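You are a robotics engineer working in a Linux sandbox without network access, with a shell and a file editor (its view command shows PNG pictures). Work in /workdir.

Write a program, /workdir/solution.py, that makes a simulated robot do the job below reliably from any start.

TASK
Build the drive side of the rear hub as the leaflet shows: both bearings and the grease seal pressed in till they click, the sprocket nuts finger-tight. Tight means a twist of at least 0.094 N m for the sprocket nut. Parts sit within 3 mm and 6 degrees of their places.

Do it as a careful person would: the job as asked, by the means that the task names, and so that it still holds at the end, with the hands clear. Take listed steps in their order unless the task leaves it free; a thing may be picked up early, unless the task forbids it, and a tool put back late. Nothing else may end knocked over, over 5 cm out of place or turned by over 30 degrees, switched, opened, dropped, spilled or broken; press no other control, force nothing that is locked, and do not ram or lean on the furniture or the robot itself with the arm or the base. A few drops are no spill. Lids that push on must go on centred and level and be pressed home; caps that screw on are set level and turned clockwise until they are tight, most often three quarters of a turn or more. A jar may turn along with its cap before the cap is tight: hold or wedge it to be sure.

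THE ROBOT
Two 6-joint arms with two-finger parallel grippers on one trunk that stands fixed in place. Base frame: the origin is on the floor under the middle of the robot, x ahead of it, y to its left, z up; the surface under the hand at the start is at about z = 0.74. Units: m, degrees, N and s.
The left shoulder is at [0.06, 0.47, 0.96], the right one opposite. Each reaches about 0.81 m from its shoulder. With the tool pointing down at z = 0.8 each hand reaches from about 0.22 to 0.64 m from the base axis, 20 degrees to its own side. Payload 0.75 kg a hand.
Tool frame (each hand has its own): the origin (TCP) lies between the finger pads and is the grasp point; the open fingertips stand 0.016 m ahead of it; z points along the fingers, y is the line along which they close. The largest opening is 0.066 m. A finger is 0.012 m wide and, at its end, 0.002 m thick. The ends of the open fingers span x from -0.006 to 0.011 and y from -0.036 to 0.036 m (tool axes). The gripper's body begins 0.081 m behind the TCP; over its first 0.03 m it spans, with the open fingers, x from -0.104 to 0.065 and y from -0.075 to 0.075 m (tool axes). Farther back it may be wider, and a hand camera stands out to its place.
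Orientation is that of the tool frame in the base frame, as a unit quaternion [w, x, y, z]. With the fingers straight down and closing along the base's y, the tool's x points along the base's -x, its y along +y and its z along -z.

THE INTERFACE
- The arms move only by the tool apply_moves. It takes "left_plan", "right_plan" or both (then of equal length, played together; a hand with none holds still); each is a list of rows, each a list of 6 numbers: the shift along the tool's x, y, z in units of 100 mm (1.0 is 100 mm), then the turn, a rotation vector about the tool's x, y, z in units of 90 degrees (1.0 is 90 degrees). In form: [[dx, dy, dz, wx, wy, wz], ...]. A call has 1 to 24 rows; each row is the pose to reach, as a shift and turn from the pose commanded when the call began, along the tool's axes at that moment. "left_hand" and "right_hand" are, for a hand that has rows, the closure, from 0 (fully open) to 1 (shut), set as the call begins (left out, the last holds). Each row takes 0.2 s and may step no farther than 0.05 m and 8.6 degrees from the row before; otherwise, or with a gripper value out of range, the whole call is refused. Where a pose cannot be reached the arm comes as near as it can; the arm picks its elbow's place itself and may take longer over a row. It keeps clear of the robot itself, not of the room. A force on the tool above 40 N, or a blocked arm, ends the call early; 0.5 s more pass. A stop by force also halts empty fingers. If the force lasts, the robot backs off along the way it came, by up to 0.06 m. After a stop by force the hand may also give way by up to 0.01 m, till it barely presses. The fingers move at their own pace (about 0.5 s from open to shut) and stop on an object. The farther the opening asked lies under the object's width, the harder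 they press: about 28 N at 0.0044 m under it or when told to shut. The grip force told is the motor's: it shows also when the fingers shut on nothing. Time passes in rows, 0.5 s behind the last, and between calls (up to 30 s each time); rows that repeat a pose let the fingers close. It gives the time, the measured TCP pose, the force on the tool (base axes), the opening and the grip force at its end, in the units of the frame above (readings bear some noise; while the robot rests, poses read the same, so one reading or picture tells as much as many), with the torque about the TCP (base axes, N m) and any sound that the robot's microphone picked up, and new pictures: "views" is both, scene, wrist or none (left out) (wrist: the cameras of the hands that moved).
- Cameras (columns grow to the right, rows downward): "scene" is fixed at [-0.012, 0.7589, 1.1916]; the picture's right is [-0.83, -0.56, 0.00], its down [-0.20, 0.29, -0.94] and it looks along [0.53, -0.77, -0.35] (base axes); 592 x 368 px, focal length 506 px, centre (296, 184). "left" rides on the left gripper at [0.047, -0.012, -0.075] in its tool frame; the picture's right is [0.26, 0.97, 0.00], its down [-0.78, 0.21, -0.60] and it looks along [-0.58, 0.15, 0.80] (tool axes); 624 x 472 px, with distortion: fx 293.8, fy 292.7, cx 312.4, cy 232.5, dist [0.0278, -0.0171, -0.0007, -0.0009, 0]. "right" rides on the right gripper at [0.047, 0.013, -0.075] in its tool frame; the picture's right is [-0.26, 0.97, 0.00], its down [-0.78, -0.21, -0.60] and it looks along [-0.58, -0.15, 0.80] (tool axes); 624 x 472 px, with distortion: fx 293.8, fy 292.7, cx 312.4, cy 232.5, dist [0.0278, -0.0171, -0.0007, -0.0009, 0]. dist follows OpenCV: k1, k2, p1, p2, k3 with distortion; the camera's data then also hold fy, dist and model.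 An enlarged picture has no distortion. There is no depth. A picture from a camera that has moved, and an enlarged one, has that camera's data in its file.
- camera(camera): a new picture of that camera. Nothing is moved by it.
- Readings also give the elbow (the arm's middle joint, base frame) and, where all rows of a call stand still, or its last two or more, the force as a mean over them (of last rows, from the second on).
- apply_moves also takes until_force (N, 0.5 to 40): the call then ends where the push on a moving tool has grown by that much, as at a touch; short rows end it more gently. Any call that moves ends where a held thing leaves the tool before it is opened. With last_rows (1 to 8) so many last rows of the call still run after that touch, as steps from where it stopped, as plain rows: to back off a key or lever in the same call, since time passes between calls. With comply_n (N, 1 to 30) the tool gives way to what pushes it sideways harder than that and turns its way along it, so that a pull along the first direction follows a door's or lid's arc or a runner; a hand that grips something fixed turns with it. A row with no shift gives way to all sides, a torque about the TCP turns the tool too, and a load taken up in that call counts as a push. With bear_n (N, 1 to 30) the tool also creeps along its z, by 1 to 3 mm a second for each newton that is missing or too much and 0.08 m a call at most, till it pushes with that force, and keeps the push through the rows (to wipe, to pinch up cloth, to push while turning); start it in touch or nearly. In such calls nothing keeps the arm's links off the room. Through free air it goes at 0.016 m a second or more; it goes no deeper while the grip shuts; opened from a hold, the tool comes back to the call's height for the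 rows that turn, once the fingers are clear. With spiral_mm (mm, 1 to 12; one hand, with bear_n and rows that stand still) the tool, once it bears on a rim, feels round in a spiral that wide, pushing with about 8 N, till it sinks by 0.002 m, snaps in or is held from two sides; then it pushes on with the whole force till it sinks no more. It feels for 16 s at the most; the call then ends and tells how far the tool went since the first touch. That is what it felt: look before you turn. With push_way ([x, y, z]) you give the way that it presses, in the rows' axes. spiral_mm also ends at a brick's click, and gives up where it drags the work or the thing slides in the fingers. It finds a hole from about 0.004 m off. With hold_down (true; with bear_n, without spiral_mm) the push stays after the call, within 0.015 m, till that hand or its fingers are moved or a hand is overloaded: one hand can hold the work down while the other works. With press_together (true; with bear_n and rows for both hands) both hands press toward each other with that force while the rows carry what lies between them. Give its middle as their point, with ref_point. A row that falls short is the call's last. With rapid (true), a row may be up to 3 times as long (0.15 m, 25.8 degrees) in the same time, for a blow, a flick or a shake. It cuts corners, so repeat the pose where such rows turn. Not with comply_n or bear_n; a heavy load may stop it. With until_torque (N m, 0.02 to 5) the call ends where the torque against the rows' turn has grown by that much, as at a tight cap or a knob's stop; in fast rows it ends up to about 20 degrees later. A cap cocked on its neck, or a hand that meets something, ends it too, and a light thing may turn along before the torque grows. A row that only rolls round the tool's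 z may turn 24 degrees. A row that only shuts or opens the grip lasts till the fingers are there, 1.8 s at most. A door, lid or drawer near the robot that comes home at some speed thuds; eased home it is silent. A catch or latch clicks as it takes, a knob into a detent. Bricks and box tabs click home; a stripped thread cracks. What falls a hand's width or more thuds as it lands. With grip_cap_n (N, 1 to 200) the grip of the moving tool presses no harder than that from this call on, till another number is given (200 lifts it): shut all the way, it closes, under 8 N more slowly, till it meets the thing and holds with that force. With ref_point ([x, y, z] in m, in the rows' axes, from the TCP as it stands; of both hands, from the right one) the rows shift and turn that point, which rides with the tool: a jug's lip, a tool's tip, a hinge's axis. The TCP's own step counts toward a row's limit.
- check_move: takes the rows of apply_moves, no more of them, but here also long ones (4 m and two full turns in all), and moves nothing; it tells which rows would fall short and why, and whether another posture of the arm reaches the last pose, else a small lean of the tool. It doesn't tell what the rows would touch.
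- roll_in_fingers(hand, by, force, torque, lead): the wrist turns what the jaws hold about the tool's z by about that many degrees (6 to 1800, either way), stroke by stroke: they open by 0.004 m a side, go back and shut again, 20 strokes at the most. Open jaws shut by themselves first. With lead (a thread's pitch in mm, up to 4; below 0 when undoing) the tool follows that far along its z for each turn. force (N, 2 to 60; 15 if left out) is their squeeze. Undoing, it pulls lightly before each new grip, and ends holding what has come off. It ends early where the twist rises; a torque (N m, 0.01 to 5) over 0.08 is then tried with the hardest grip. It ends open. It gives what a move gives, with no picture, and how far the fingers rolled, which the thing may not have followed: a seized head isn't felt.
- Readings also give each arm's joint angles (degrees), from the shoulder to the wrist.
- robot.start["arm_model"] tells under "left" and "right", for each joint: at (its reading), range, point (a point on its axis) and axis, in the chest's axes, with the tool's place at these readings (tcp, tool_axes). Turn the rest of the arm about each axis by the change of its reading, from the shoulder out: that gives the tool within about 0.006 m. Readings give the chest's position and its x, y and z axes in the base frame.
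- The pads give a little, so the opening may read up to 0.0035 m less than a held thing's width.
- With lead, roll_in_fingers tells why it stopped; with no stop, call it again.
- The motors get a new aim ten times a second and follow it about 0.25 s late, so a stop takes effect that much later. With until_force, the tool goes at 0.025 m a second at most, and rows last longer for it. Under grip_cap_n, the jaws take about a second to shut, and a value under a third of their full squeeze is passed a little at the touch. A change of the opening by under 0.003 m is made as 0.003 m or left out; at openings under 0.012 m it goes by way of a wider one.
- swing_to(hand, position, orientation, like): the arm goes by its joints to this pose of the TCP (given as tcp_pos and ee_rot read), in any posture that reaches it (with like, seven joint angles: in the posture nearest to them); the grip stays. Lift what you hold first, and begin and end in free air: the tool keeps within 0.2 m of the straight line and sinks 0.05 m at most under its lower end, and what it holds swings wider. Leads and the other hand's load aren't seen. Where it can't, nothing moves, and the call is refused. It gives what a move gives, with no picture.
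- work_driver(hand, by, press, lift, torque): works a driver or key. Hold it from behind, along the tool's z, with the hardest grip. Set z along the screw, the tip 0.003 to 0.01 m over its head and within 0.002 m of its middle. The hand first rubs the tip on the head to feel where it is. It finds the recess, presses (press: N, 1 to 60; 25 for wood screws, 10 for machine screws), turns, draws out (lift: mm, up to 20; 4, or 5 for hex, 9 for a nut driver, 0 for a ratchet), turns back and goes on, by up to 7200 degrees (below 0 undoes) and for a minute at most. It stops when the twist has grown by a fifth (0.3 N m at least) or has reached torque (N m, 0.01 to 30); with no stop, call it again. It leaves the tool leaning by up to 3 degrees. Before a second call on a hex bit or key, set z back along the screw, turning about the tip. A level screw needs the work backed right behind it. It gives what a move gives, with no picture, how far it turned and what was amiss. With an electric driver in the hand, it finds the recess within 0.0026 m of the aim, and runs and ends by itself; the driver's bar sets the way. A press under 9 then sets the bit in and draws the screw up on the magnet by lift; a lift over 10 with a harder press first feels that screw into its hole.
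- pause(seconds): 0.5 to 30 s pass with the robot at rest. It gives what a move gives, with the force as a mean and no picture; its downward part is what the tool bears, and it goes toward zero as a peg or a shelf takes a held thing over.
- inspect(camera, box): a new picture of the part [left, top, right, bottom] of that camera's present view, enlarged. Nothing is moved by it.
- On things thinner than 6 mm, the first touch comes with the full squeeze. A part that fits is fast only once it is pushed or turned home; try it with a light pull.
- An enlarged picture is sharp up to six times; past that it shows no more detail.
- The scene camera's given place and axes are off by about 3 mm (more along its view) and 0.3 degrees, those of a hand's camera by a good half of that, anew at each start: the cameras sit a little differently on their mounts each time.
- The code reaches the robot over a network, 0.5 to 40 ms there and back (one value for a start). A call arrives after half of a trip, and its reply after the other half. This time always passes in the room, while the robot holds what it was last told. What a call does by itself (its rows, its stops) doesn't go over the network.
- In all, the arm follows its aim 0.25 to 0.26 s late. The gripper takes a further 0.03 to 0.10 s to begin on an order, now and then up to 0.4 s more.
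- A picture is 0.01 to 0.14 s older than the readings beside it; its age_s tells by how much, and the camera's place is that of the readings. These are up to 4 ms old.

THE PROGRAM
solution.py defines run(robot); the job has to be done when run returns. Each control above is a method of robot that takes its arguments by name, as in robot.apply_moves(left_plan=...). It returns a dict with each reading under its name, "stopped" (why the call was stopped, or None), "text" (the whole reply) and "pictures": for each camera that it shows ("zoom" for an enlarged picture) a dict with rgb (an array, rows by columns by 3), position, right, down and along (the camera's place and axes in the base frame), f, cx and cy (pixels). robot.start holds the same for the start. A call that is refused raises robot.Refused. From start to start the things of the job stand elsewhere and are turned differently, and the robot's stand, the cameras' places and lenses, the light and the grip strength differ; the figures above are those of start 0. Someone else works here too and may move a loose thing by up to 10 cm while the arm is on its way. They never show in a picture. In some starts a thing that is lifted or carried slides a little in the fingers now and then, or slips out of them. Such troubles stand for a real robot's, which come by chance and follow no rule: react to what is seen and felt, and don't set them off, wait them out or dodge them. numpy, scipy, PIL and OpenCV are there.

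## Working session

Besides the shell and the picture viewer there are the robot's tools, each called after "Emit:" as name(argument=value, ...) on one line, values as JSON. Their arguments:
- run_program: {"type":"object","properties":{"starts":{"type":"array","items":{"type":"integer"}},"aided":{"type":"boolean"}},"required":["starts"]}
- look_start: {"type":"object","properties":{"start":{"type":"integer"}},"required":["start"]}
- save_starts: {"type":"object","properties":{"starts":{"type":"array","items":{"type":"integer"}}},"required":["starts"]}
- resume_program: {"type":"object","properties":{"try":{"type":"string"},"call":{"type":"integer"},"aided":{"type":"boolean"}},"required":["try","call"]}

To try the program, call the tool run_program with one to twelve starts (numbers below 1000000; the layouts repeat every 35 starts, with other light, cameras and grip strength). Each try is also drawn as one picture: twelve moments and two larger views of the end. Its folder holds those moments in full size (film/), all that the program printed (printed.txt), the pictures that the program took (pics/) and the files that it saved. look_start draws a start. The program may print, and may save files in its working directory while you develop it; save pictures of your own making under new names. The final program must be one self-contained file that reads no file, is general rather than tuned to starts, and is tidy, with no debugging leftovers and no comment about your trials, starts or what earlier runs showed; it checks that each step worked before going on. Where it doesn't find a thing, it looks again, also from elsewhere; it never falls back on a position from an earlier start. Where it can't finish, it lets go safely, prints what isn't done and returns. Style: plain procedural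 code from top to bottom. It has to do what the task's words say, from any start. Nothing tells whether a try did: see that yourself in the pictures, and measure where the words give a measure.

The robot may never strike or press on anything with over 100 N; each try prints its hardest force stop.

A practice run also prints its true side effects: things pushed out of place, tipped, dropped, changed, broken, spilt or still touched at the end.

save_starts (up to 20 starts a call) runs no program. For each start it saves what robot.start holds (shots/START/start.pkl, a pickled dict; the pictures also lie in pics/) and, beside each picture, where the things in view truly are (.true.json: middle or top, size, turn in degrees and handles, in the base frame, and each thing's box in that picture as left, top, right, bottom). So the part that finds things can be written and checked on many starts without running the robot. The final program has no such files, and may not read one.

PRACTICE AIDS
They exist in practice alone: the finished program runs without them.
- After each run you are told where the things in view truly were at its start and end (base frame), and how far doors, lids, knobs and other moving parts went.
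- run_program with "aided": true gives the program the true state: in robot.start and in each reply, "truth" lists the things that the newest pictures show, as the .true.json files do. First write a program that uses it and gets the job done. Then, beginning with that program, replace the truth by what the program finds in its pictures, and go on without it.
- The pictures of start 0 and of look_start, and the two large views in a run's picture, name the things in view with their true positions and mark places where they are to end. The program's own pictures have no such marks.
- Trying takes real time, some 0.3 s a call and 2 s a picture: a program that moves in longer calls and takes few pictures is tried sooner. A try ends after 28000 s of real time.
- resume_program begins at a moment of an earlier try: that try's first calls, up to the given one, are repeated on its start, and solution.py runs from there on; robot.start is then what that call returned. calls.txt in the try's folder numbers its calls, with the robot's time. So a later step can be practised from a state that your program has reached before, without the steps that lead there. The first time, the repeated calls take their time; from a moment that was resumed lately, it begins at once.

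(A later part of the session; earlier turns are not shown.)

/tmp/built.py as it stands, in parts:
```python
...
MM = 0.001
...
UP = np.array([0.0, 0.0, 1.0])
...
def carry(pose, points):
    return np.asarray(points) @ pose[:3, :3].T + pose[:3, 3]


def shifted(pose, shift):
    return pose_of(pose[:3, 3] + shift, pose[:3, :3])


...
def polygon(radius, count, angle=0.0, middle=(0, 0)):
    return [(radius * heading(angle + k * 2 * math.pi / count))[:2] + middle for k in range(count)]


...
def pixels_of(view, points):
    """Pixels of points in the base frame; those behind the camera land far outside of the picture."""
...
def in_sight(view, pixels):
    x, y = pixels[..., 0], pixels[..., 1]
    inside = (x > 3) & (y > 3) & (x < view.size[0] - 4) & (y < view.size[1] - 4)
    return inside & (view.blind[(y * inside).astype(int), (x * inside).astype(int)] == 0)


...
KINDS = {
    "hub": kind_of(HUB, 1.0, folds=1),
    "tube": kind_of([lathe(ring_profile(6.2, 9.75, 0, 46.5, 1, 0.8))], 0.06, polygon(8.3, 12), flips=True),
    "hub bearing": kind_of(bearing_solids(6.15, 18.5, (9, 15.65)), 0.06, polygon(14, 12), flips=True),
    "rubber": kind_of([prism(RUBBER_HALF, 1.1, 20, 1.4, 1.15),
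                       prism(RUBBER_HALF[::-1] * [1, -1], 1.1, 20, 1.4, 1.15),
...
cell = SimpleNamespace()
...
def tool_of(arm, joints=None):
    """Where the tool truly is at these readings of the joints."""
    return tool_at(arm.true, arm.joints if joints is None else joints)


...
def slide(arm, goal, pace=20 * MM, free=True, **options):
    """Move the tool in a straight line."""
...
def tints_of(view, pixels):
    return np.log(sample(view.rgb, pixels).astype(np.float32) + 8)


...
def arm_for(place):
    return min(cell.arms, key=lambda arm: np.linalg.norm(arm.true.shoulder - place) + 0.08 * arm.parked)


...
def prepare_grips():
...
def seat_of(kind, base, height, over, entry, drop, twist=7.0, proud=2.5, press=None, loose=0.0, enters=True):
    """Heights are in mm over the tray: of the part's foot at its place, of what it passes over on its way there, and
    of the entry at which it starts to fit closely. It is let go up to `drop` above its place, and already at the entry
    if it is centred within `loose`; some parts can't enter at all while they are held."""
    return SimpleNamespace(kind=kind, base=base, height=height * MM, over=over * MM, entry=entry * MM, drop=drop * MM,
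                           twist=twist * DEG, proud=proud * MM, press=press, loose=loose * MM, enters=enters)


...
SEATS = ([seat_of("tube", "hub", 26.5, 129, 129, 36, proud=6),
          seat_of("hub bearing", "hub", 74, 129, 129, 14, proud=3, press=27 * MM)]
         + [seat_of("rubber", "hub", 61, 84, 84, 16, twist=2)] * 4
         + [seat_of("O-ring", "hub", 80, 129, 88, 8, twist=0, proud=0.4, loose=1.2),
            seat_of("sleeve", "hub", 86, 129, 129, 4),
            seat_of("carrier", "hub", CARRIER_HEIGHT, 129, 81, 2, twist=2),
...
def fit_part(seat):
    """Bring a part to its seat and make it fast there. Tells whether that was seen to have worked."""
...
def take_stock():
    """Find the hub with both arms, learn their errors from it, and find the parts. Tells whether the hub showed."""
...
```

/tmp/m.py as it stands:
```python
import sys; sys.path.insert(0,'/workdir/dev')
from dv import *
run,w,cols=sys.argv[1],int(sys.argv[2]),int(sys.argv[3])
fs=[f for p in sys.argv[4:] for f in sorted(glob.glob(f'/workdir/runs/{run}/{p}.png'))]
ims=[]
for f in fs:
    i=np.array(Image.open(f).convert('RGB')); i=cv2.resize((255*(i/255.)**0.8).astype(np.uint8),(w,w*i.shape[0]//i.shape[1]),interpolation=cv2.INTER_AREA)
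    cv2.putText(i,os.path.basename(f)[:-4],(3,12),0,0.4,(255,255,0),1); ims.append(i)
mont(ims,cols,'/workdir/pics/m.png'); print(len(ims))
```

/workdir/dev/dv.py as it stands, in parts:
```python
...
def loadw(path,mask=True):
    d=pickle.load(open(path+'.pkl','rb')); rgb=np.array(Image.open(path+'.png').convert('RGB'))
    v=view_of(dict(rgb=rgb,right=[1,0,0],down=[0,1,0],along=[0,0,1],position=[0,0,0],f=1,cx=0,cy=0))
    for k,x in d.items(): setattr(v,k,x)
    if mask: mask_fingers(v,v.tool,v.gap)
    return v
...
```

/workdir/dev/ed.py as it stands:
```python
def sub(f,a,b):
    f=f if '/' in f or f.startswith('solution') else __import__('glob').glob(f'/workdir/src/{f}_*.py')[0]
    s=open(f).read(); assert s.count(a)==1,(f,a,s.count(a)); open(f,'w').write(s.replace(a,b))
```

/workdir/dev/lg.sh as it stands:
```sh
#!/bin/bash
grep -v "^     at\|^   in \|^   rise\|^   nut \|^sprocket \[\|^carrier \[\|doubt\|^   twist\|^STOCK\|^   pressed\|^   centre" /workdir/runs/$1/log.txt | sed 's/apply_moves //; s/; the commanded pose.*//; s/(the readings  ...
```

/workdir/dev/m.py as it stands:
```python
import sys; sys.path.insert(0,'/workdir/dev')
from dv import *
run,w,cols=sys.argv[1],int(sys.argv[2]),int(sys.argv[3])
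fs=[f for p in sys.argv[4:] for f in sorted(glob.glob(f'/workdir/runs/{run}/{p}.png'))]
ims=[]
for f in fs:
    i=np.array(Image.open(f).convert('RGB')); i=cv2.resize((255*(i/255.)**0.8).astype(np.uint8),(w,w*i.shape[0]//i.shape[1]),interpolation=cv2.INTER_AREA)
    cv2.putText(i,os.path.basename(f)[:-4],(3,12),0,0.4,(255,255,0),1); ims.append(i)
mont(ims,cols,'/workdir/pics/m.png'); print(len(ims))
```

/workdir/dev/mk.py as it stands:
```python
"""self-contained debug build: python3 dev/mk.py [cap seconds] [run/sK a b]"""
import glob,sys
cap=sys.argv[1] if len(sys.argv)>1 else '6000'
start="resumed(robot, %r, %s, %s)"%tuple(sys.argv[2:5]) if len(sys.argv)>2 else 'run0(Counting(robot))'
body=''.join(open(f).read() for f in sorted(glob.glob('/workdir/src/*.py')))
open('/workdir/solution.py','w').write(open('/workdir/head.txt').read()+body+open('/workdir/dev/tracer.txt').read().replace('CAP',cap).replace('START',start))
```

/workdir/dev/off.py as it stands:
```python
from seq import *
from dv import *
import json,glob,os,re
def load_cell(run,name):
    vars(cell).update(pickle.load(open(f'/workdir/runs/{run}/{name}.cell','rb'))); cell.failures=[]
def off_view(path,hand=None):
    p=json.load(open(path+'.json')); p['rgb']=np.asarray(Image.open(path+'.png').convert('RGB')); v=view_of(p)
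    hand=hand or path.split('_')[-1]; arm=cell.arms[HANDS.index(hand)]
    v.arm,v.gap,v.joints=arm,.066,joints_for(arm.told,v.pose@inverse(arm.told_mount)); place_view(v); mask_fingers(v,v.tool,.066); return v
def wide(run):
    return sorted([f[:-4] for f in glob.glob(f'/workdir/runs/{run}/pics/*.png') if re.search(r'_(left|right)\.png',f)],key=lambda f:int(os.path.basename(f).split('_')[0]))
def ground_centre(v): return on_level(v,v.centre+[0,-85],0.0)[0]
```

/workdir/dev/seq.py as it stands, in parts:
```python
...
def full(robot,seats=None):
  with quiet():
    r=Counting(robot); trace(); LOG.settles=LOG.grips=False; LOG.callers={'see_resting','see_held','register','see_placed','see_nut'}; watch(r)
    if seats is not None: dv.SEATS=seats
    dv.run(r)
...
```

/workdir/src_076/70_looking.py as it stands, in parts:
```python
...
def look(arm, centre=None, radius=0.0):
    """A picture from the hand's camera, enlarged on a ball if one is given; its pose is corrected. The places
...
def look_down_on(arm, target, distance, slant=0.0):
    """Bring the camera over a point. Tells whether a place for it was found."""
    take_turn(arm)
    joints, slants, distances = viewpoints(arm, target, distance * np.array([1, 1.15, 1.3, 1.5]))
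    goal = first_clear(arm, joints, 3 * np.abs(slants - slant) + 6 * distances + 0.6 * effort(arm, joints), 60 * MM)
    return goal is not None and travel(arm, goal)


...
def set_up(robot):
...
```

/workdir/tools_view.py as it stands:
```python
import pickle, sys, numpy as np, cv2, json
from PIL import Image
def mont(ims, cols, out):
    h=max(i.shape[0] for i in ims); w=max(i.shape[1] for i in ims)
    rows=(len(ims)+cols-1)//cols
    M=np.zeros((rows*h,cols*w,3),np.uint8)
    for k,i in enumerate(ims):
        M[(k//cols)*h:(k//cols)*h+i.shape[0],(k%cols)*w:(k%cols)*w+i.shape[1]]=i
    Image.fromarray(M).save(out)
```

View /workdir/runs/076_start79/film.png

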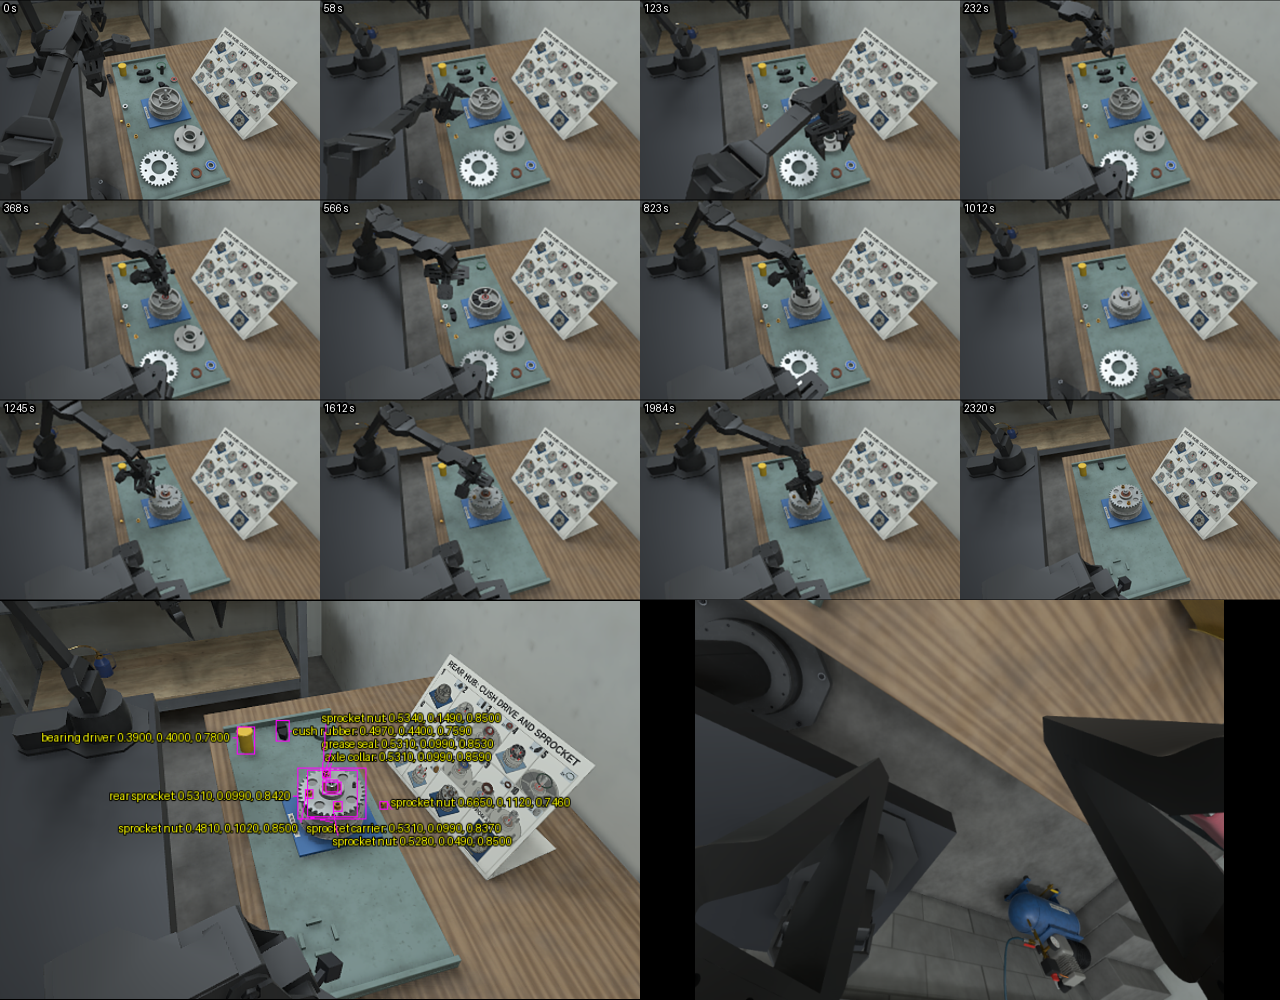

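```bash
cd /workdir; sed -n '/== O-ring/,/DONE sleeve/p' runs/076_start79/log.txt | cut -c1-200; grep -n "f0\(5[5-9]\|6[0-9]\|7[0-6]\)" runs/076_start79/fits.txt | cut -c1-150; grep -n "f0\(4[7-9]\|5[0-9]\|60\)" runs/076_start80/fits.txt | cut -c1-150; python3 dev/m.py 076_start80 420 3 f055 f057 f058 stop341 f059 f060 stop346 stop350 stop356
```

```text
== O-ring left [ 69. 300.  14.] t 0 -> [ 0.  0. 80.] t 0 cost 1.8 2.1 tilt 25 25 w 4.0 rise 6
   in [ 0.6 -0.6  0.6] [-1.4  3.8 -7.8] 3.5
   rise 0.2 4.5
   seen O-ring 0.84 153 [ 0.7  2.2  0.5 -1.4  0.8 -0. ]
DONE O-ring sim 643 real 1224 call 430 f69
== sleeve left [-67. 336.   0.] t 0 -> [ 0.  0. 86.] t 0 cost 0.2 0.2 tilt 15 15 w 16.6 rise 0
   in [-0.5 -0.2 -2.3] [-0.4 -0.  -4.7] 6.0
   rise 0.8 -1.5
   seen sleeve 0.99 210 [ 0.3 -0.   0.2  0.1  0.   0. ]
DONE sleeve sim 685 real 1265 call 454 f76
55:  f055 c395 see_placed rubber share 0.92 n305 d [0.7, -0.2, 0.8] [0.0, 0.2, 0.5]
56:  f056 c397 see_resting O-ring share 1.00 n240 d [0.6, -0.3, 0.4] [-0.1, 0.3, -0.0]
57:  f057 c407 see_held O-ring share 1.00 n147 d [0.7, 0.2, 0.5] [-0.9, 0.2, 0.2]
58:  f058 c409 register hub share 0.93 n902 d [-0.3, 0.0, -0.3] [0.0, 0.0, -0.0]
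59:  f059 c410 see_held O-ring share 0.97 n147 d [-0.0, -0.0, 0.5] [-1.0, -0.0, -0.0]
60:  f060 c413 register hub share 0.88 n685 d [0.1, 0.0, 0.1] [0.0, -0.0, -0.0]
61:  f061 c425 see_held O-ring share 0.55 n146 d [-1.0, 0.6, 2.4] [-1.4, 2.5, -1.1]
62:  f062 c425 see_held O-ring share 0.66 n140 d [0.3, 1.0, 1.5] [-3.4, 3.1, -0.9]
63:  f063 c425 see_held O-ring share 0.50 n153 d [-1.8, -1.2, 1.3] [-5.0, 4.1, -1.8]
64:  f064 c425 see_held O-ring share 0.66 n134 d [0.7, 1.6, 1.6] [-0.7, -5.0, 1.8]
65:  f065 c425 see_held O-ring share 0.36 n149 d [-1.7, -0.7, 4.2] [-5.9, 4.2, -1.8]
66:  f066 c425 see_held O-ring share 0.88 n132 d [0.0, 1.0, -0.2] [-0.9, -1.7, 0.4]
67:  f067 c425 see_held O-ring share 0.29 n148 d [-0.9, -1.2, 2.8] [-5.2, 7.3, -1.4]
68:  f068 c429 register hub share 0.88 n917 d [-0.2, 0.1, -0.1] [0.0, 0.1, 0.0]
69:  f069 c430 see_placed O-ring share 0.84 n153 d [0.7, 2.2, 0.5] [-1.4, 0.8, -0.0]
70:  f070 c432 see_resting sleeve share 0.97 n326 d [0.4, -0.0, 1.2] [-0.0, -0.3, 0.0]
71:  f071 c440 see_held sleeve share 0.96 n217 d [-0.1, -0.2, 0.2] [-0.1, -0.0, -0.0]
72:  f072 c442 register hub share 0.91 n776 d [0.4, -0.2, -1.1] [-0.1, -0.1, -0.0]
73:  f073 c443 see_held sleeve share 0.94 n217 d [-0.1, 0.0, -0.0] [0.0, 0.0, 0.0]
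74:  f074 c448 see_held sleeve share 0.88 n220 d [-0.2, -0.2, -0.2] [-1.0, 0.7, 0.0]
75:  f075 c453 register hub share 0.92 n907 d [0.2, 0.1, -0.1] [-0.1, -0.0, 0.1]
76:  f076 c454 see_placed sleeve share 0.99 n210 d [0.3, -0.0, 0.2] [0.1, 0.0, 0.0]
47:  f047 c316 see_resting O-ring share 1.00 n239 d [0.3, 1.0, 1.5] [0.3, -0.3, -0.0]
48:  f048 c328 see_held O-ring share 1.00 n135 d [0.8, -2.9, 1.0] [0.3, 2.6, 0.0]
49:  f049 c330 register hub share 0.94 n889 d [-0.2, 0.2, -1.4] [0.0, 0.0, -0.0]
50:  f050 c331 see_held O-ring share 0.99 n135 d [-0.1, 0.1, -0.6] [0.3, 1.6, -0.1]
51:  f051 c334 register hub share 0.92 n728 d [0.0, -0.0, 0.0] [-0.1, 0.1, 0.1]
52:  f052 c339 see_held O-ring share 0.69 n127 d [-2.0, 0.6, 7.9] [-1.6, -1.4, -0.7]
53:  f053 c339 see_held O-ring share 0.58 n130 d [-1.0, 0.9, 6.5] [4.1, -3.3, 1.7]
54:  f054 c339 see_held O-ring share 0.72 n134 d [0.4, -0.4, -1.0] [2.6, -1.5, 0.8]
55:  f055 c339 see_held O-ring share 0.44 n131 d [-0.4, 0.9, 7.3] [7.0, -7.8, 2.8]
56:  f056 c339 see_held O-ring share 0.88 n132 d [-0.4, -0.2, -1.7] [0.4, 4.6, -0.4]
57:  f057 c339 see_held O-ring share 0.37 n126 d [-1.9, -2.9, 0.6] [-3.5, 3.3, -2.2]
58:  f058 c339 see_held O-ring share 0.52 n127 d [-0.5, -0.0, 0.7] [-9.1, 3.7, -4.2]
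59:  f059 c344 register hub share 0.57 n833 d [1.1, -0.0, -1.0] [0.0, -0.2, -0.2]
60:  f060 c345 see_placed O-ring share 0.81 n63 d [-0.9, -2.2, -1.5] [-0.9, 0.1, -0.0]
9
```

View /workdir/pics/m.png

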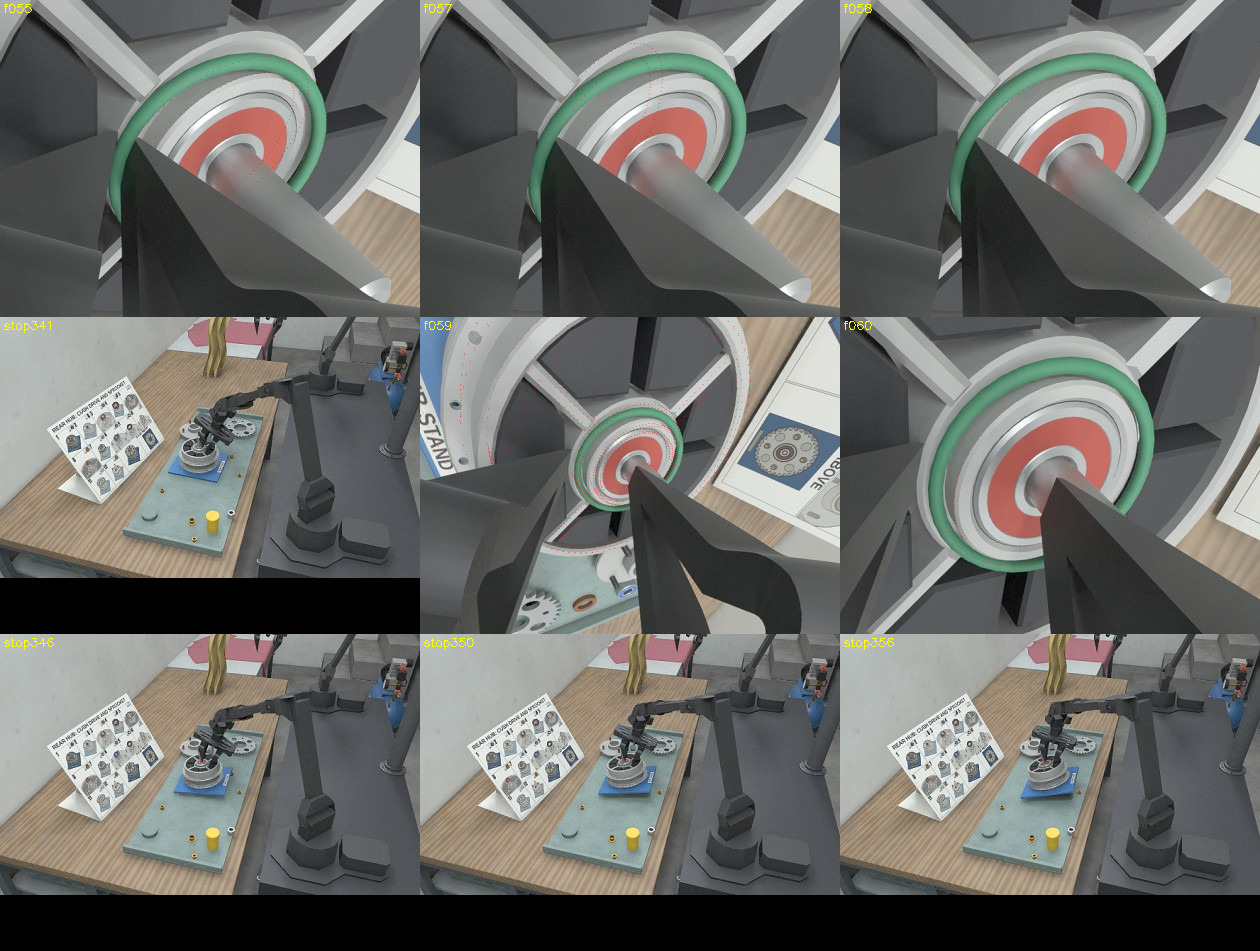

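```bash
cd /workdir; python3 dev/m.py 076_start79 420 3 f060 f066 f068 f069 f070 f071 f072 f075 f076; grep -h -A4 "== O-ring" runs/07[06]_*/log.txt | grep "  in \|rise [0-9.-]* [0-9.]*$" | tr -s ' ' | tr '\n' ';' | cut -c1-2500
```

```text
9
 in [ 0.2 -0.3 -1.3] [-0.8 0.5 -3.7] 3.5; rise 4.3 4.5; in [-0.2 -0.6 0.6] [-1.1 0.8 -1.8] 3.5; in [ 0.5 0.9 -2.4] [ 1.3 0.8 -1.5] 3.5; in [-0.9 -0.3 -1.3] [-0.3 -0.5 -1.8] 3.5; rise 6.2 4.5; in [-0.4 0.3 -1.2] [-0.4 0.2 -0.9] 3.5; rise 7.1 4.5; in [-0.4 -1.2 -1. ] [-0.5 1.4 -2.8] 3.5; rise 5.2 4.5; in [-1.2 0.6 -1.9] [-1.9 0.7 -2.6] 3.5; rise 5.4 4.5; in [ 0.3 0.2 -1.6] [ 0.1 0.4 -1. ] 3.5; rise 7.0 4.5; in [ 0.3 -0.7 1.5] [-0.1 0.7 -0.4] 3.5; rise 7.2 4.5; in [ 0.3 -0. -1.4] [-0.5 0.2 -0.2] 3.5; rise 8.3 4.5; in [ 0.3 -0. -1.4] [-0.4 -0.3 -1.2] 3.5; rise 6.8 4.5; in [ 0.4 0.1 -0.9] [-1.1 0.3 -2.4] 3.5; rise 5.6 4.5; in [0.2 1.1 0.5] [-0.4 0.3 0.1] 3.5; rise 8.1 4.5; in [-0.3 0.4 -1.9] [-0.6 0.4 -0.9] 3.5; rise 7.1 4.5; in [-0.8 -0.8 -2.3] [-3.7 -2.4 -4.6] 3.5; rise 3.4 4.5; in [ 0.2 0.8 -1.7] [-0.1 0.7 -2. ] 3.5; rise 6.0 4.5; in [-0.4 -0.5 -1.3] [-0.7 -0. -1.3] 3.5; rise 6.7 4.5; in [-0.8 0.9 0.4] [-1.7 2.3 -4.1] 3.5; rise 3.9 4.5; in [-2. 0.4 -2.9] [-2. 0.4 -1.8] 3.5; in [ 0.1 0.2 -1.4] [-0. 0.5 -2.8] 3.5; rise 5.2 4.5; in [ 2.1 -1.7 2. ] [-0.9 0.5 -3.1] 3.5; rise 4.9 4.5; in [-0.4 0.3 -3.7] [-1.3 0.8 -1.4] 3.5; in [ 0.9 -0.2 -0.5] [-1.8 0.9 -2.5] 3.5; rise 5.5 4.5; in [ 0.6 -0.6 0.6] [-1.4 3.8 -7.8] 3.5; rise 0.2 4.5; in [-1.2 -0.1 -1.2] [-4.2 1.3 -6.5] 3.5; rise 1.5 4.5; in [-0.7 -0.7 -1.8] [ 1.1 0.9 -7.3] 3.5; rise 0.7 4.5; in [ 0.3 0.5 -2.3] [-0.8 0.2 -0.4] 3.5; rise 7.6 4.5;
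```

View /workdir/pics/m.png

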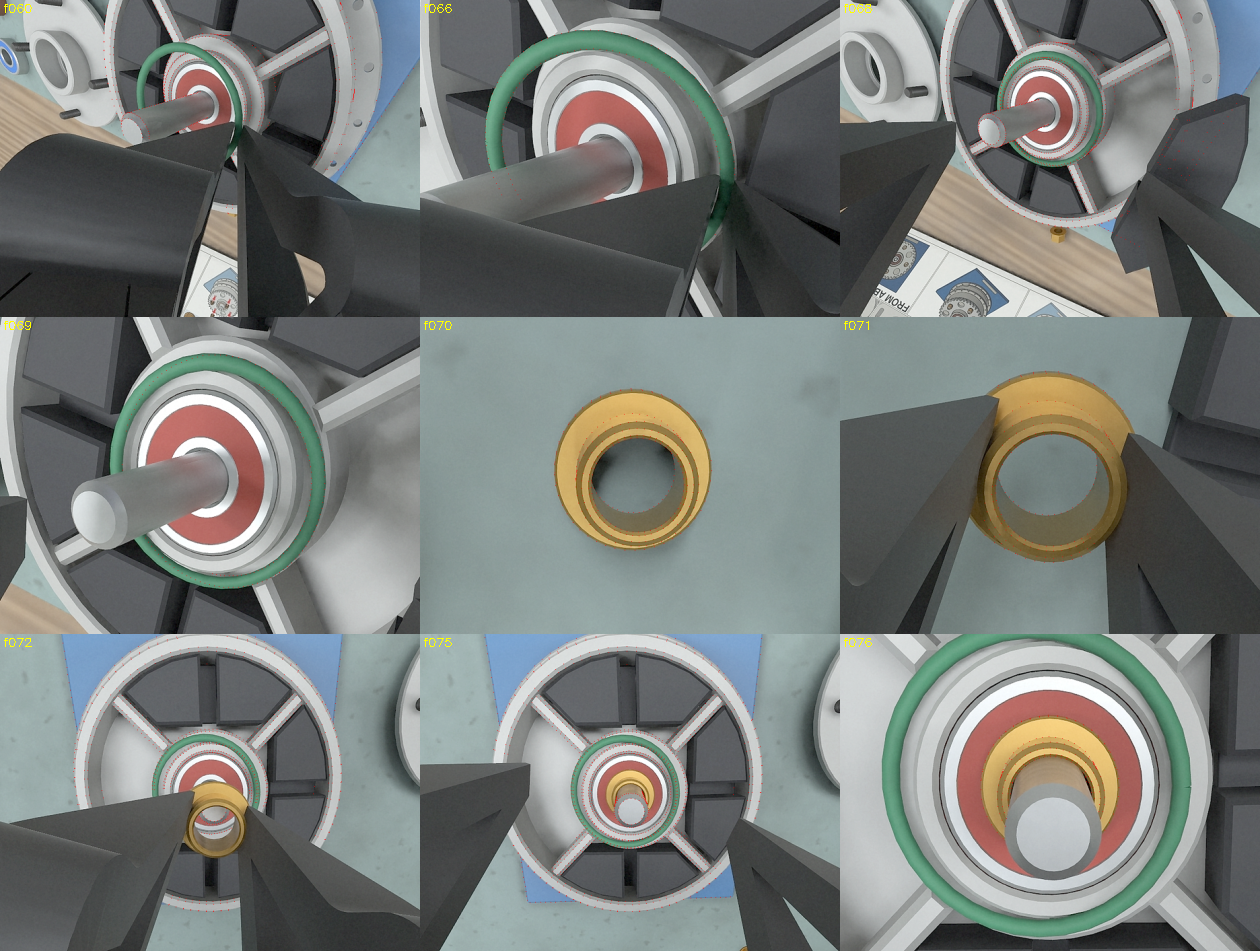

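```bash
cd /workdir/dev; export OMP_NUM_THREADS=1; cat dv.py | head -60; cat > t_rub.py <<'E'
from off import *
prepare_grips(); K=KINDS['rubber']
for run in sorted(glob.glob('/workdir/runs/07[06]_*')):
    name=os.path.basename(run)
    if not os.path.exists(run+'/s7.cell'): continue
    load_cell(name,'s6')
    L=open(run+'/fits.txt').read().splitlines()
    k=[i for i,l in enumerate(L) if 'see_placed O-ring' in l][-1]
    n=int(L[k-1].split()[0][1:]); v,meta=load_view(f'{run}/v{n:03d}.pkl') if 'load_view' in globals() else (None,None)
    out=[]
    for t in cell.things:
        if t.kind=='rubber':
            px=pixels_of(v,carry(t.pose,K.spots)); ok=in_sight(v,px)
            rim=pixels_of(v,np.c_[polygon(62,24),np.full(24,84)]*MM); okr=in_sight(v,rim)
            out.append((int(ok.sum()),round(float(np.median(tints_of(v,rim[okr]).mean(1))-np.median(tints_of(v,px[ok]).mean(1))),2) if ok.any() else None))
    print(name,out)
E
python3 t_rub.py 2>&1 | tail -30
```

```text
"""dev helpers: load the src modules into one namespace, draw overlays"""
import sys, glob, pickle, os, time, json
sys.path.insert(0,'/workdir'); sys.path.insert(0,'/workdir/dev')
from PIL import Image
from tools_view import mont
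for _f in sorted(glob.glob('/workdir/src/*.py')):
    exec(compile(open(_f).read(),_f,'exec'),globals())
np.set_printoptions(precision=4, suppress=True, linewidth=200, legacy='1.25')
def loadv(path):
    d=pickle.load(open(path+'.pkl','rb')); p=dict(d['pic']); p['rgb']=np.array(Image.open(path+'.png').convert('RGB'))
    v=view_of(p); v.state=d['state']; v.truth=d.get('truth'); return v
def overlay(view,items,scale=1,crop=None,gamma=0.8,dot=2):
    im=(255*(view.rgb/255.)**gamma).astype(np.uint8)
    o=np.zeros(2)
    if crop is not None:
        x0,y0,x1,y1=[int(c) for c in crop]; im=cv2.getRectSubPix(im,(x1-x0,y1-y0),((x0+x1-1)/2,(y0+y1-1)/2)); o=np.array([x0,y0])
    im=cv2.resize(im,None,fx=scale,fy=scale,interpolation=cv2.INTER_CUBIC)
    cols=[(255,0,0),(0,255,0),(0,255,255),(255,0,255),(255,255,0)]
    for k,it in enumerate(items):
        pts,tan=outline(view,it[0],it[1],it[2] if len(it)>2 else (),most=3000)
        for u in pixels_of(view,carry(it[1],pts)):
            x,y=(u-o+0.5)*scale-0.5
            if 0<=x<im.shape[1]-1 and 0<=y<im.shape[0]-1: im[int(round(y)):int(round(y))+dot,int(round(x)):int(round(x))+dot]=cols[k%5]
    return im
def tcp_of(state,hand):
    q=state[hand+'_ee_rot']; return pose_of(state[hand+'_tcp_pos'],Rotation.from_quat([q[1],q[2],q[3],q[0]]).as_matrix())
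def loadw(path,mask=True):
    d=pickle.load(open(path+'.pkl','rb')); rgb=np.array(Image.open(path+'.png').convert('RGB'))
    v=view_of(dict(rgb=rgb,right=[1,0,0],down=[0,1,0],along=[0,0,1],position=[0,0,0],f=1,cx=0,cy=0))
    for k,x in d.items(): setattr(v,k,x)
    if mask: mask_fingers(v,v.tool,v.gap)
    return v
def truth_of(start):
    T={}
    for c in ('scene','left','right'):
        for t in json.load(open(f'/workdir/shots/{start}/pics/000_{c}.true.json'))['things']: T[(t['name'],)+tuple(t['centre'])]=t
    return list(T.values())
Traceback (most recent call last):
  File "/workdir/dev/t_rub.py", line 13, in <module>
    px=pixels_of(v,carry(t.pose,K.spots)); ok=in_sight(v,px)
  File "/workdir/src/40_vision.py", line 22, in pixels_of
    local = (np.asarray(points) - view.pose[:3, 3]) @ view.pose[:3, :3]
                                  ^^^^^^^^^
AttributeError: 'NoneType' object has no attribute 'pose'
```

```bash
cd /workdir/dev; export OMP_NUM_THREADS=1; grep -n -A6 "def save_view" tracer.txt; ls /workdir/runs/076_start79 | grep "^v06[89]"; cat > t_rub.py <<'E'
from off import *
prepare_grips(); K=KINDS['rubber']
for run in sorted(glob.glob('/workdir/runs/07[06]_*')):
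    name=os.path.basename(run)
    if not os.path.exists(run+'/s7.cell'): continue
    load_cell(name,'s6')
    L=open(run+'/fits.txt').read().splitlines()
    ks=[i for i,l in enumerate(L) if 'see_placed sleeve' in l]
    if not ks: continue
    n=int(L[ks[-1]-1].split()[0][1:]); v=loadw(f'{run}/v{n:03d}')
    out=[]
    for t in cell.things:
        if t.kind=='rubber':
            px=pixels_of(v,carry(t.pose,K.spots)); ok=in_sight(v,px)
            rim=pixels_of(v,np.c_[polygon(62,24),np.full(24,84)]*MM); okr=in_sight(v,rim)
            out.append((int(ok.sum()),round(float(np.median(tints_of(v,rim[okr]).mean(1))-np.median(tints_of(v,px[ok]).mean(1))),2) if ok.any() else None))
    print(name,out)
E
python3 t_rub.py 2>&1 | tail -30
```

```text
17:def save_view(view, name, **extra):
18-    Image.fromarray(view.rgb).save(name + '.png', compress_level=1)
19-    pickle.dump(dict(pose=view.pose, focal=view.focal, centre=view.centre, lens=view.lens, tool=view.tool, gap=view.gap, hand=view.arm.hand, joints=view.joints, mount=view.arm.mount, told=view.arm.told_mount, **extra), open(name + '.pkl', 'wb'))
20-def save_cell(name):
21-    r = cell.robot; cell.calls = r.n; del cell.robot
22-    pickle.dump(vars(cell), open(name + '.cell', 'wb')); cell.robot = r
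23-class Counting:
v068.pkl
v068.png
v069.pkl
v069.png
070_start20 [(7, 1.05), (8, 1.32), (8, 1.11), (8, 1.09)]
070_start21 [(8, 1.12), (8, 1.31), (8, 0.99), (6, 0.95)]
070_start22 [(8, 1.0), (8, 1.25), (6, 1.03), (8, 1.18)]
070_start23 [(8, 1.12), (8, 1.2), (8, 1.06), (6, 1.11)]
070_start24 [(6, 1.17), (8, 1.23), (8, 1.09), (8, 1.13)]
070_start26 [(8, 1.27), (8, 1.26), (8, 1.07), (6, 1.05)]
070_start27 [(8, 1.07), (8, 1.18), (6, 1.01), (8, 1.33)]
070_start28 [(8, 1.16), (8, 1.21), (8, 0.98), (6, 0.99)]
070_start29 [(8, 1.15), (8, 1.04), (8, 1.28), (6, 1.14)]
070_start30 [(8, 1.01), (8, 1.18), (8, 1.24), (6, 1.07)]
070_start31 [(8, 1.27), (8, 1.19), (8, 1.03), (6, 1.03)]
076_start32 [(8, 1.1), (7, 1.11), (8, 1.21), (7, 1.04)]
076_start33 [(6, 1.08), (8, 1.29), (8, 1.1), (8, 1.06)]
076_start34 [(8, 0.95), (8, 1.22), (7, 0.91), (8, 1.2)]
076_start57 [(6, 1.01), (8, 1.03), (8, 1.2), (8, 1.19)]
076_start70 [(8, 1.14), (6, 1.07), (8, 1.25), (8, 1.09)]
076_start71 [(8, 1.14), (8, 1.07), (8, 1.1), (8, 1.1)]
076_start72 [(8, 0.96), (7, 1.03), (8, 1.25), (8, 1.12)]
076_start75 [(8, 1.22), (7, 1.06), (8, 1.08), (8, 1.23)]
076_start79 [(8, 1.2), (7, 0.36), (8, 1.12), (8, 1.0)]
076_start87 [(8, 1.12), (8, 1.07), (8, 1.24), (6, 1.0)]
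076_start88 [(8, 1.07), (8, 1.04), (8, 1.35), (7, 1.44)]
```

```bash
cd /workdir/dev; export OMP_NUM_THREADS=1; grep -n "bumps" ../src/70_looking.py; cat > e_tmp.py <<'E'
from ed import sub
sub('90','''seat_of("O-ring", "hub", 80, 129, 88, 8, twist=0, proud=0.4, loose=1.2),''','''seat_of("O-ring", "hub", 80, 129, 88, 8, proud=0.4, loose=1.2, enters=False),''')
sub('90','''some parts can't enter at all while they are held."""''','''some parts aren't worked in at all while they are held."""''')
sub('90','''def run(robot):
    set_up(robot)
    prepare_grips()
    left = list(SEATS)
    try:
        for seat in SEATS if take_stock() else ():
            if fit_part(seat):
                left.remove(seat)
            elif seat.kind != "nut":
                break
    except (robot.Refused, ValueError, IndexError, cv2.error) as trouble:
''','''def emptied_pockets():
    """The seats of the rubbers that a finger has drawn out again, which leaves their pockets nearly as bright as the
    hub's rim. Those rubbers are forgotten."""
    arm, top = arm_for(np.zeros(3)), UP * 82 * MM
    look_down_on(arm, top, 0.2)
    view = look(arm, top, 70 * MM)

    def shade(points):
        pixels = pixels_of(view, points)
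        return np.median(tints_of(view, pixels)[in_sight(view, pixels)])

    rim = shade(np.c_[polygon(62, 24) * MM, np.full(24, top[2])])
    lost = [thing for thing in cell.things
            if thing.kind == "rubber" and rim - shade(carry(thing.pose, KINDS["rubber"].spots)) < 0.6]
    print('   pockets', [round(float(rim - shade(carry(thing.pose, KINDS["rubber"].spots))), 2) for thing in cell.things if thing.kind == "rubber"])  #D
    cell.things = [thing for thing in cell.things if not any(thing is each for each in lost)]
    return [seat for seat in SEATS if seat.kind == "rubber"][:len(lost)]


def run(robot):
    set_up(robot)
    prepare_grips()
    left, skipped = list(SEATS), []
    try:
        going = take_stock()
        while going and left:
            if left[0].kind == "carrier":
                left = emptied_pockets() + left
            if fit_part(left[0]):
                left.pop(0)
            elif left[0].kind == "nut":
                skipped.append(left.pop(0))
            else:
                going = False
    except (robot.Refused, RuntimeError, ValueError, IndexError, cv2.error) as trouble:
''')
sub('90','''    print("Not done: "''','''    left += skipped
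    print("Not done: "''')
sub('60','''    heavy part, which makes its own friction stop it. Tells whether it got there."""
    arm.parked = False
''','''    heavy part, which makes its own friction stop it. Tells whether it got there. An arm that is stopped on one way
    after another is caught, which ends the job."""
    arm.parked, bumps = False, cell.bumps
''')
sub('60','''            return True
        slide(arm, shifted(tool_of(arm), UP * 25 * MM), pace=8 * MM)
    return False
''','''            cell.blocked = 0
            return True
        slide(arm, shifted(tool_of(arm), UP * 25 * MM), pace=8 * MM)
    cell.blocked += cell.bumps > bumps
    if cell.blocked == 4:
        cell.blocked += 1
        raise RuntimeError("the arm is caught")
    return False
''')
E
python3 e_tmp.py; rm e_tmp.py; sed -n '/^def set_up/,/^def /p' ../src/70_looking.py; grep -n "def polygon" -A4 ../src/*.py; grep -n "def resumed" -A7 tracer.txt
```

```text
158:    cell.robot, cell.clicks, cell.bumps, cell.mishaps, cell.failures = robot, 0, 0, [], []
def set_up(robot):
    cell.robot, cell.clicks, cell.bumps, cell.mishaps, cell.failures = robot, 0, 0, [], []
    cell.hub = SimpleNamespace(kind="hub", pose=ORIGIN, placed=True)
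    cell.things = [cell.hub]
    cell.arms = [new_arm(robot.start, hand) for hand in HANDS]
    take_readings(robot.start)
    for arm in cell.arms:
        arm.true.shoulder = arm.told.shoulder - [0.53, 0.05, 0.74 - TABLE]
        arm.aim, arm.astray, arm.parked = tool_at(arm.told, arm.joints), True, False
        arm.bias, arm.held, arm.sightings = np.zeros(6), None, []
        arm.optics = view_of(robot.start["pictures"][arm.hand])
        arm.mount = arm.told_mount = inverse(arm.aim) @ arm.optics.pose
../src/20_shapes.py:77:def polygon(radius, count, angle=0.0, middle=(0, 0)):
../src/20_shapes.py-78-    return [(radius * heading(angle + k * 2 * math.pi / count))[:2] + middle for k in range(count)]
../src/20_shapes.py-79-
../src/20_shapes.py-80-
../src/20_shapes.py-81-def flank_lines(solid, eye):
--
../src/20_shapes.py:145:def polygon_distance(solid, flat):
../src/20_shapes.py-146-    """Signed distance of plane points to a solid's section."""
../src/20_shapes.py-147-    a, side = solid.corners, solid.ahead - solid.corners
../src/20_shapes.py-148-    dx, dy = flat[:, :1] - a[:, 0], flat[:, 1:] - a[:, 1]
../src/20_shapes.py-149-    along = np.clip((dx * side[:, 0] + dy * side[:, 1]) / ((side ** 2).sum(1) + 1e-18), 0, 1)
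62:def resumed(robot, path, a, b):
63-    vars(cell).update(pickle.load(open('/workdir/runs/' + path + '.cell', 'rb'))); cell.robot = Counting(robot, cell.calls); cell.k = a
64-    for arm in cell.arms: arm.read_mount = None
65-    prepare_grips()
66-    for s in SEATS[a:b]:
67-        if not fit_part(s): break
68-def run(robot):
69-    LOG.t0 = time.time()
```

```bash
cd /workdir/dev; export OMP_NUM_THREADS=1; cat > e_tmp.py <<'E'
from ed import sub
sub('90','''np.c_[polygon(62, 24) * MM, np.full(24, top[2])]''','''np.c_[polygon(62, 24), np.full(24, 84)] * MM''')
sub('60','''    if cell.blocked == 4:
        cell.blocked += 1
''','''    if cell.blocked > 3:
        cell.blocked = 0
''')
sub('70','''    cell.robot, cell.clicks, cell.bumps, cell.mishaps, cell.failures = robot, 0, 0, [], []
''','''    cell.robot, cell.clicks, cell.bumps, cell.blocked, cell.mishaps, cell.failures = robot, 0, 0, 0, [], []
''')
t=open('tracer.txt').read()
t=t.replace("""    for s in SEATS[a:b]:
        if not fit_part(s): break""","""    cell.blocked = 0
    for s in SEATS[a:b]:
        if s.kind == 'carrier' and not all(fit_part(x) for x in emptied_pockets()): break
        if not fit_part(s): break""")
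open('tracer.txt','w').write(t)
E
python3 e_tmp.py; rm e_tmp.py; cd ..; python3 dev/mk.py 1500 076_start79/s7 8 9
```

```text
(no output)
```

Emit:
resume_program(try="076_start79", call=454)

```text
start 79: the program ran to its end; ended at 1174 s after 161 calls; force stops 0; side effects: none; picture: runs/077_start79/film.png
truly, at the start (base frame, m): distance tube middle [0.589, 0.349, 0.772], turned -174.0 degrees; sealing ring middle [0.6, 0.4, 0.765], turned -90.0 degrees; cush rubber middle [0.566, 0.239, 0.759], turned -152.0 degrees; cush rubber middle [0.495, 0.312, 0.759], turned -90.0 degrees; cush rubber middle [0.495, 0.374, 0.759], turned -90.0 degrees; cush rubber middle [0.316, 0.383, 0.754], turned 8.0 degrees; flanged sleeve middle [0.463, 0.436, 0.756], turned -53.0 degrees; sprocket carrier middle [0.575, -0.085, 0.769], turned -90.0 degrees; axle collar middle [0.357, 0.157, 0.759], turned -146.0 degrees; rear sprocket middle [0.423, -0.17, 0.762], turned -90.0 degrees; hub bearing middle [0.633, 0.277, 0.755], turned 75.0 degrees; carrier bearing middle [0.61, -0.215, 0.755], turned -90.0 degrees; grease seal middle [0.549, -0.225, 0.753], turned 158.0 degrees; sprocket nut middle [0.665, 0.112, 0.746], turned -133.0 degrees; sprocket nut middle [0.371, -0.008, 0.754], turned 67.0 degrees; sprocket nut middle [0.327, 0.091, 0.746], turned -137.0 degrees
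truly, at the end (base frame, m): distance tube middle [0.53, 0.1, 0.798], turned 95.0 degrees; sealing ring middle [0.53, 0.1, 0.83], turned -91.0 degrees; cush rubber middle [0.485, 0.099, 0.819], turned -180.0 degrees; cush rubber middle [0.529, 0.055, 0.819], turned -90.0 degrees; cush rubber middle [0.529, 0.144, 0.819], turned 90.0 degrees; cush rubber middle [0.575, 0.099, 0.819], turned -1.0 degrees; flanged sleeve middle [0.53, 0.1, 0.841], turned -158.0 degrees; sprocket carrier middle [0.53, 0.1, 0.837], turned 90.0 degrees; axle collar middle [0.357, 0.157, 0.759], turned -146.0 degrees; rear sprocket middle [0.423, -0.17, 0.762], turned -90.0 degrees; hub bearing middle [0.53, 0.1, 0.828], turned 107.0 degrees; carrier bearing middle [0.61, -0.215, 0.755], turned -90.0 degrees; grease seal middle [0.549, -0.225, 0.753], turned 158.0 degrees; sprocket nut middle [0.665, 0.112, 0.746], turned -133.0 degrees; sprocket nut middle [0.399, 0.068, 0.754], turned 180.0 degrees; sprocket nut middle [0.327, 0.091, 0.746], turned -137.0 degrees
real 683 done 2 | DONE carrier sim 1174 real 683 call 615 f24
```

```bash
cd /workdir; dev/lg.sh 077_start79 200; grep pockets runs/077_start79/log.txt; python3 dev/mk.py 1500 076_start80/s5 6 8
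```

```text
 pockets [1.13, 0.22, 1.11, 1.06]
== rubber left [-34 340 0] t 0 -> [-0 44 61] t 0 cost 0.3 2.0
 seen rubber 0.92 365 [0.4 -0.3 0.7 0 -0 0.5]
DONE rubber call 518 f7
== nut left [-159 -108 0] t 0 -> [-132 -32 0] t 0 cost 0.2 0.2
 refound ['nut [-131, -32, 5] t0 0.90'] call 542 f10
== carrier right [45 -186 0] t 0 -> [-146 -131 0] t 0 cost 0.6 0.5
 refound ['carrier [-147, -130, 20] t0 0.94'] call 568 f13
== carrier left [-147 -131 0] t 0 -> [0 0 69] t 0 cost 0.2 0.2
 seen carrier 0.97 942 [-1.7 -1.3 4.4 -2 2.9 -0.3]
 seen carrier 0.93 714 [-0.2 0 2.1 -0.1 -0.1 0.2]
DONE carrier call 615 f24
   pockets [1.13, 0.22, 1.11, 1.06]
```

Emit:
resume_program(try="076_start80", call=314)

```text
start 80: the program ran to its end; ended at 607 s after 76 calls; force stops 0; side effects: none; picture: runs/078_start80/film.png
truly, at the start (base frame, m): distance tube middle [0.321, 0.227, 0.772], turned -16.0 degrees; sealing ring middle [0.55, 0.45, 0.765], turned -90.0 degrees; cush rubber middle [0.327, 0.318, 0.759], turned 151.0 degrees; cush rubber middle [0.384, 0.374, 0.759], turned 180.0 degrees; cush rubber middle [0.612, 0.214, 0.754], turned 178.0 degrees; cush rubber middle [0.445, 0.486, 0.759], turned -90.0 degrees; flanged sleeve middle [0.41, 0.442, 0.756], turned 37.0 degrees; sprocket carrier middle [0.555, -0.041, 0.769], turned -50.0 degrees; axle collar middle [0.297, 0.384, 0.759], turned -89.0 degrees; rear sprocket middle [0.373, -0.12, 0.762], turned -90.0 degrees; hub bearing middle [0.555, 0.397, 0.755], turned 65.0 degrees; carrier bearing middle [0.56, -0.165, 0.755], turned -90.0 degrees; grease seal middle [0.485, -0.165, 0.753], turned -90.0 degrees; sprocket nut middle [0.381, 0.508, 0.754], turned -30.0 degrees; sprocket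 nut middle [0.554, 0.334, 0.754], turned 153.0 degrees; sprocket nut middle [0.312, 0.181, 0.754], turned 12.0 degrees
truly, at the end (base frame, m): distance tube middle [0.48, 0.151, 0.798], turned -76.0 degrees; sealing ring middle [0.48, 0.15, 0.83], turned -155.0 degrees; cush rubber middle [0.479, 0.106, 0.819], turned -91.0 degrees; cush rubber middle [0.524, 0.151, 0.819], turned 0.0 degrees; cush rubber middle [0.435, 0.15, 0.819], turned -179.0 degrees; cush rubber middle [0.478, 0.195, 0.819], turned 92.0 degrees; flanged sleeve middle [0.48, 0.151, 0.841], turned -98.0 degrees; sprocket carrier middle [0.555, -0.041, 0.769], turned -50.0 degrees; axle collar middle [0.297, 0.384, 0.759], turned -89.0 degrees; rear sprocket middle [0.373, -0.12, 0.762], turned -90.0 degrees; hub bearing middle [0.48, 0.15, 0.828], turned -129.0 degrees; grease seal middle [0.485, -0.165, 0.753], turned -90.0 degrees; sprocket nut middle [0.381, 0.508, 0.754], turned -30.0 degrees; sprocket nut middle [0.554, 0.334, 0.754], turned 153.0 degrees; sprocket nut middle [0.312, 0.181, 0.754], turned 12.0 degrees; sprocket nut middle [0.363, 0.081, 0.754], turned 95.0 degrees
real 80 done 2 | DONE sleeve sim 606 real 80 call 390 f24
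```

```bash
cd /workdir; cut -c1-200 runs/078_start80/log.txt
```

```text
== O-ring left [ 70. 300.  14.] t 0 -> [ 0.  0. 80.] t 0 cost 2.1 2.4 tilt 25 25 w 4.0 rise 6
   in [ 0.5  0.4 -0.7] [ 0.3  0.5 -0.3] 3.5
   rise 7.7 4.5
   seen O-ring 0.91 54 [-0.1  0.6 -0.6  0.1 -6.3 -0. ]
   pressed 7 [ 0.3 -0.8 -0.  -0.1 -0.3 -0.5]
   seen O-ring 1.0 93 [ 0.2  0.1 -0.4 -0.3  1.5  0. ]
DONE O-ring sim 571 real 48 call 364 f17
== sleeve left [-71. 292.   0.] t 0 -> [ 0.  0. 86.] t 0 cost 0.2 0.2 tilt 12 12 w 16.6 rise 0
   in [-0.4  0.8  0.1] [-0.6  0.3 -4.7] 6.0
   rise 0.1 -1.5
   seen sleeve 0.98 206 [-0.2  0.3  0.2 -0.1  0.1  0. ]
DONE sleeve sim 606 real 80 call 390 f24
```

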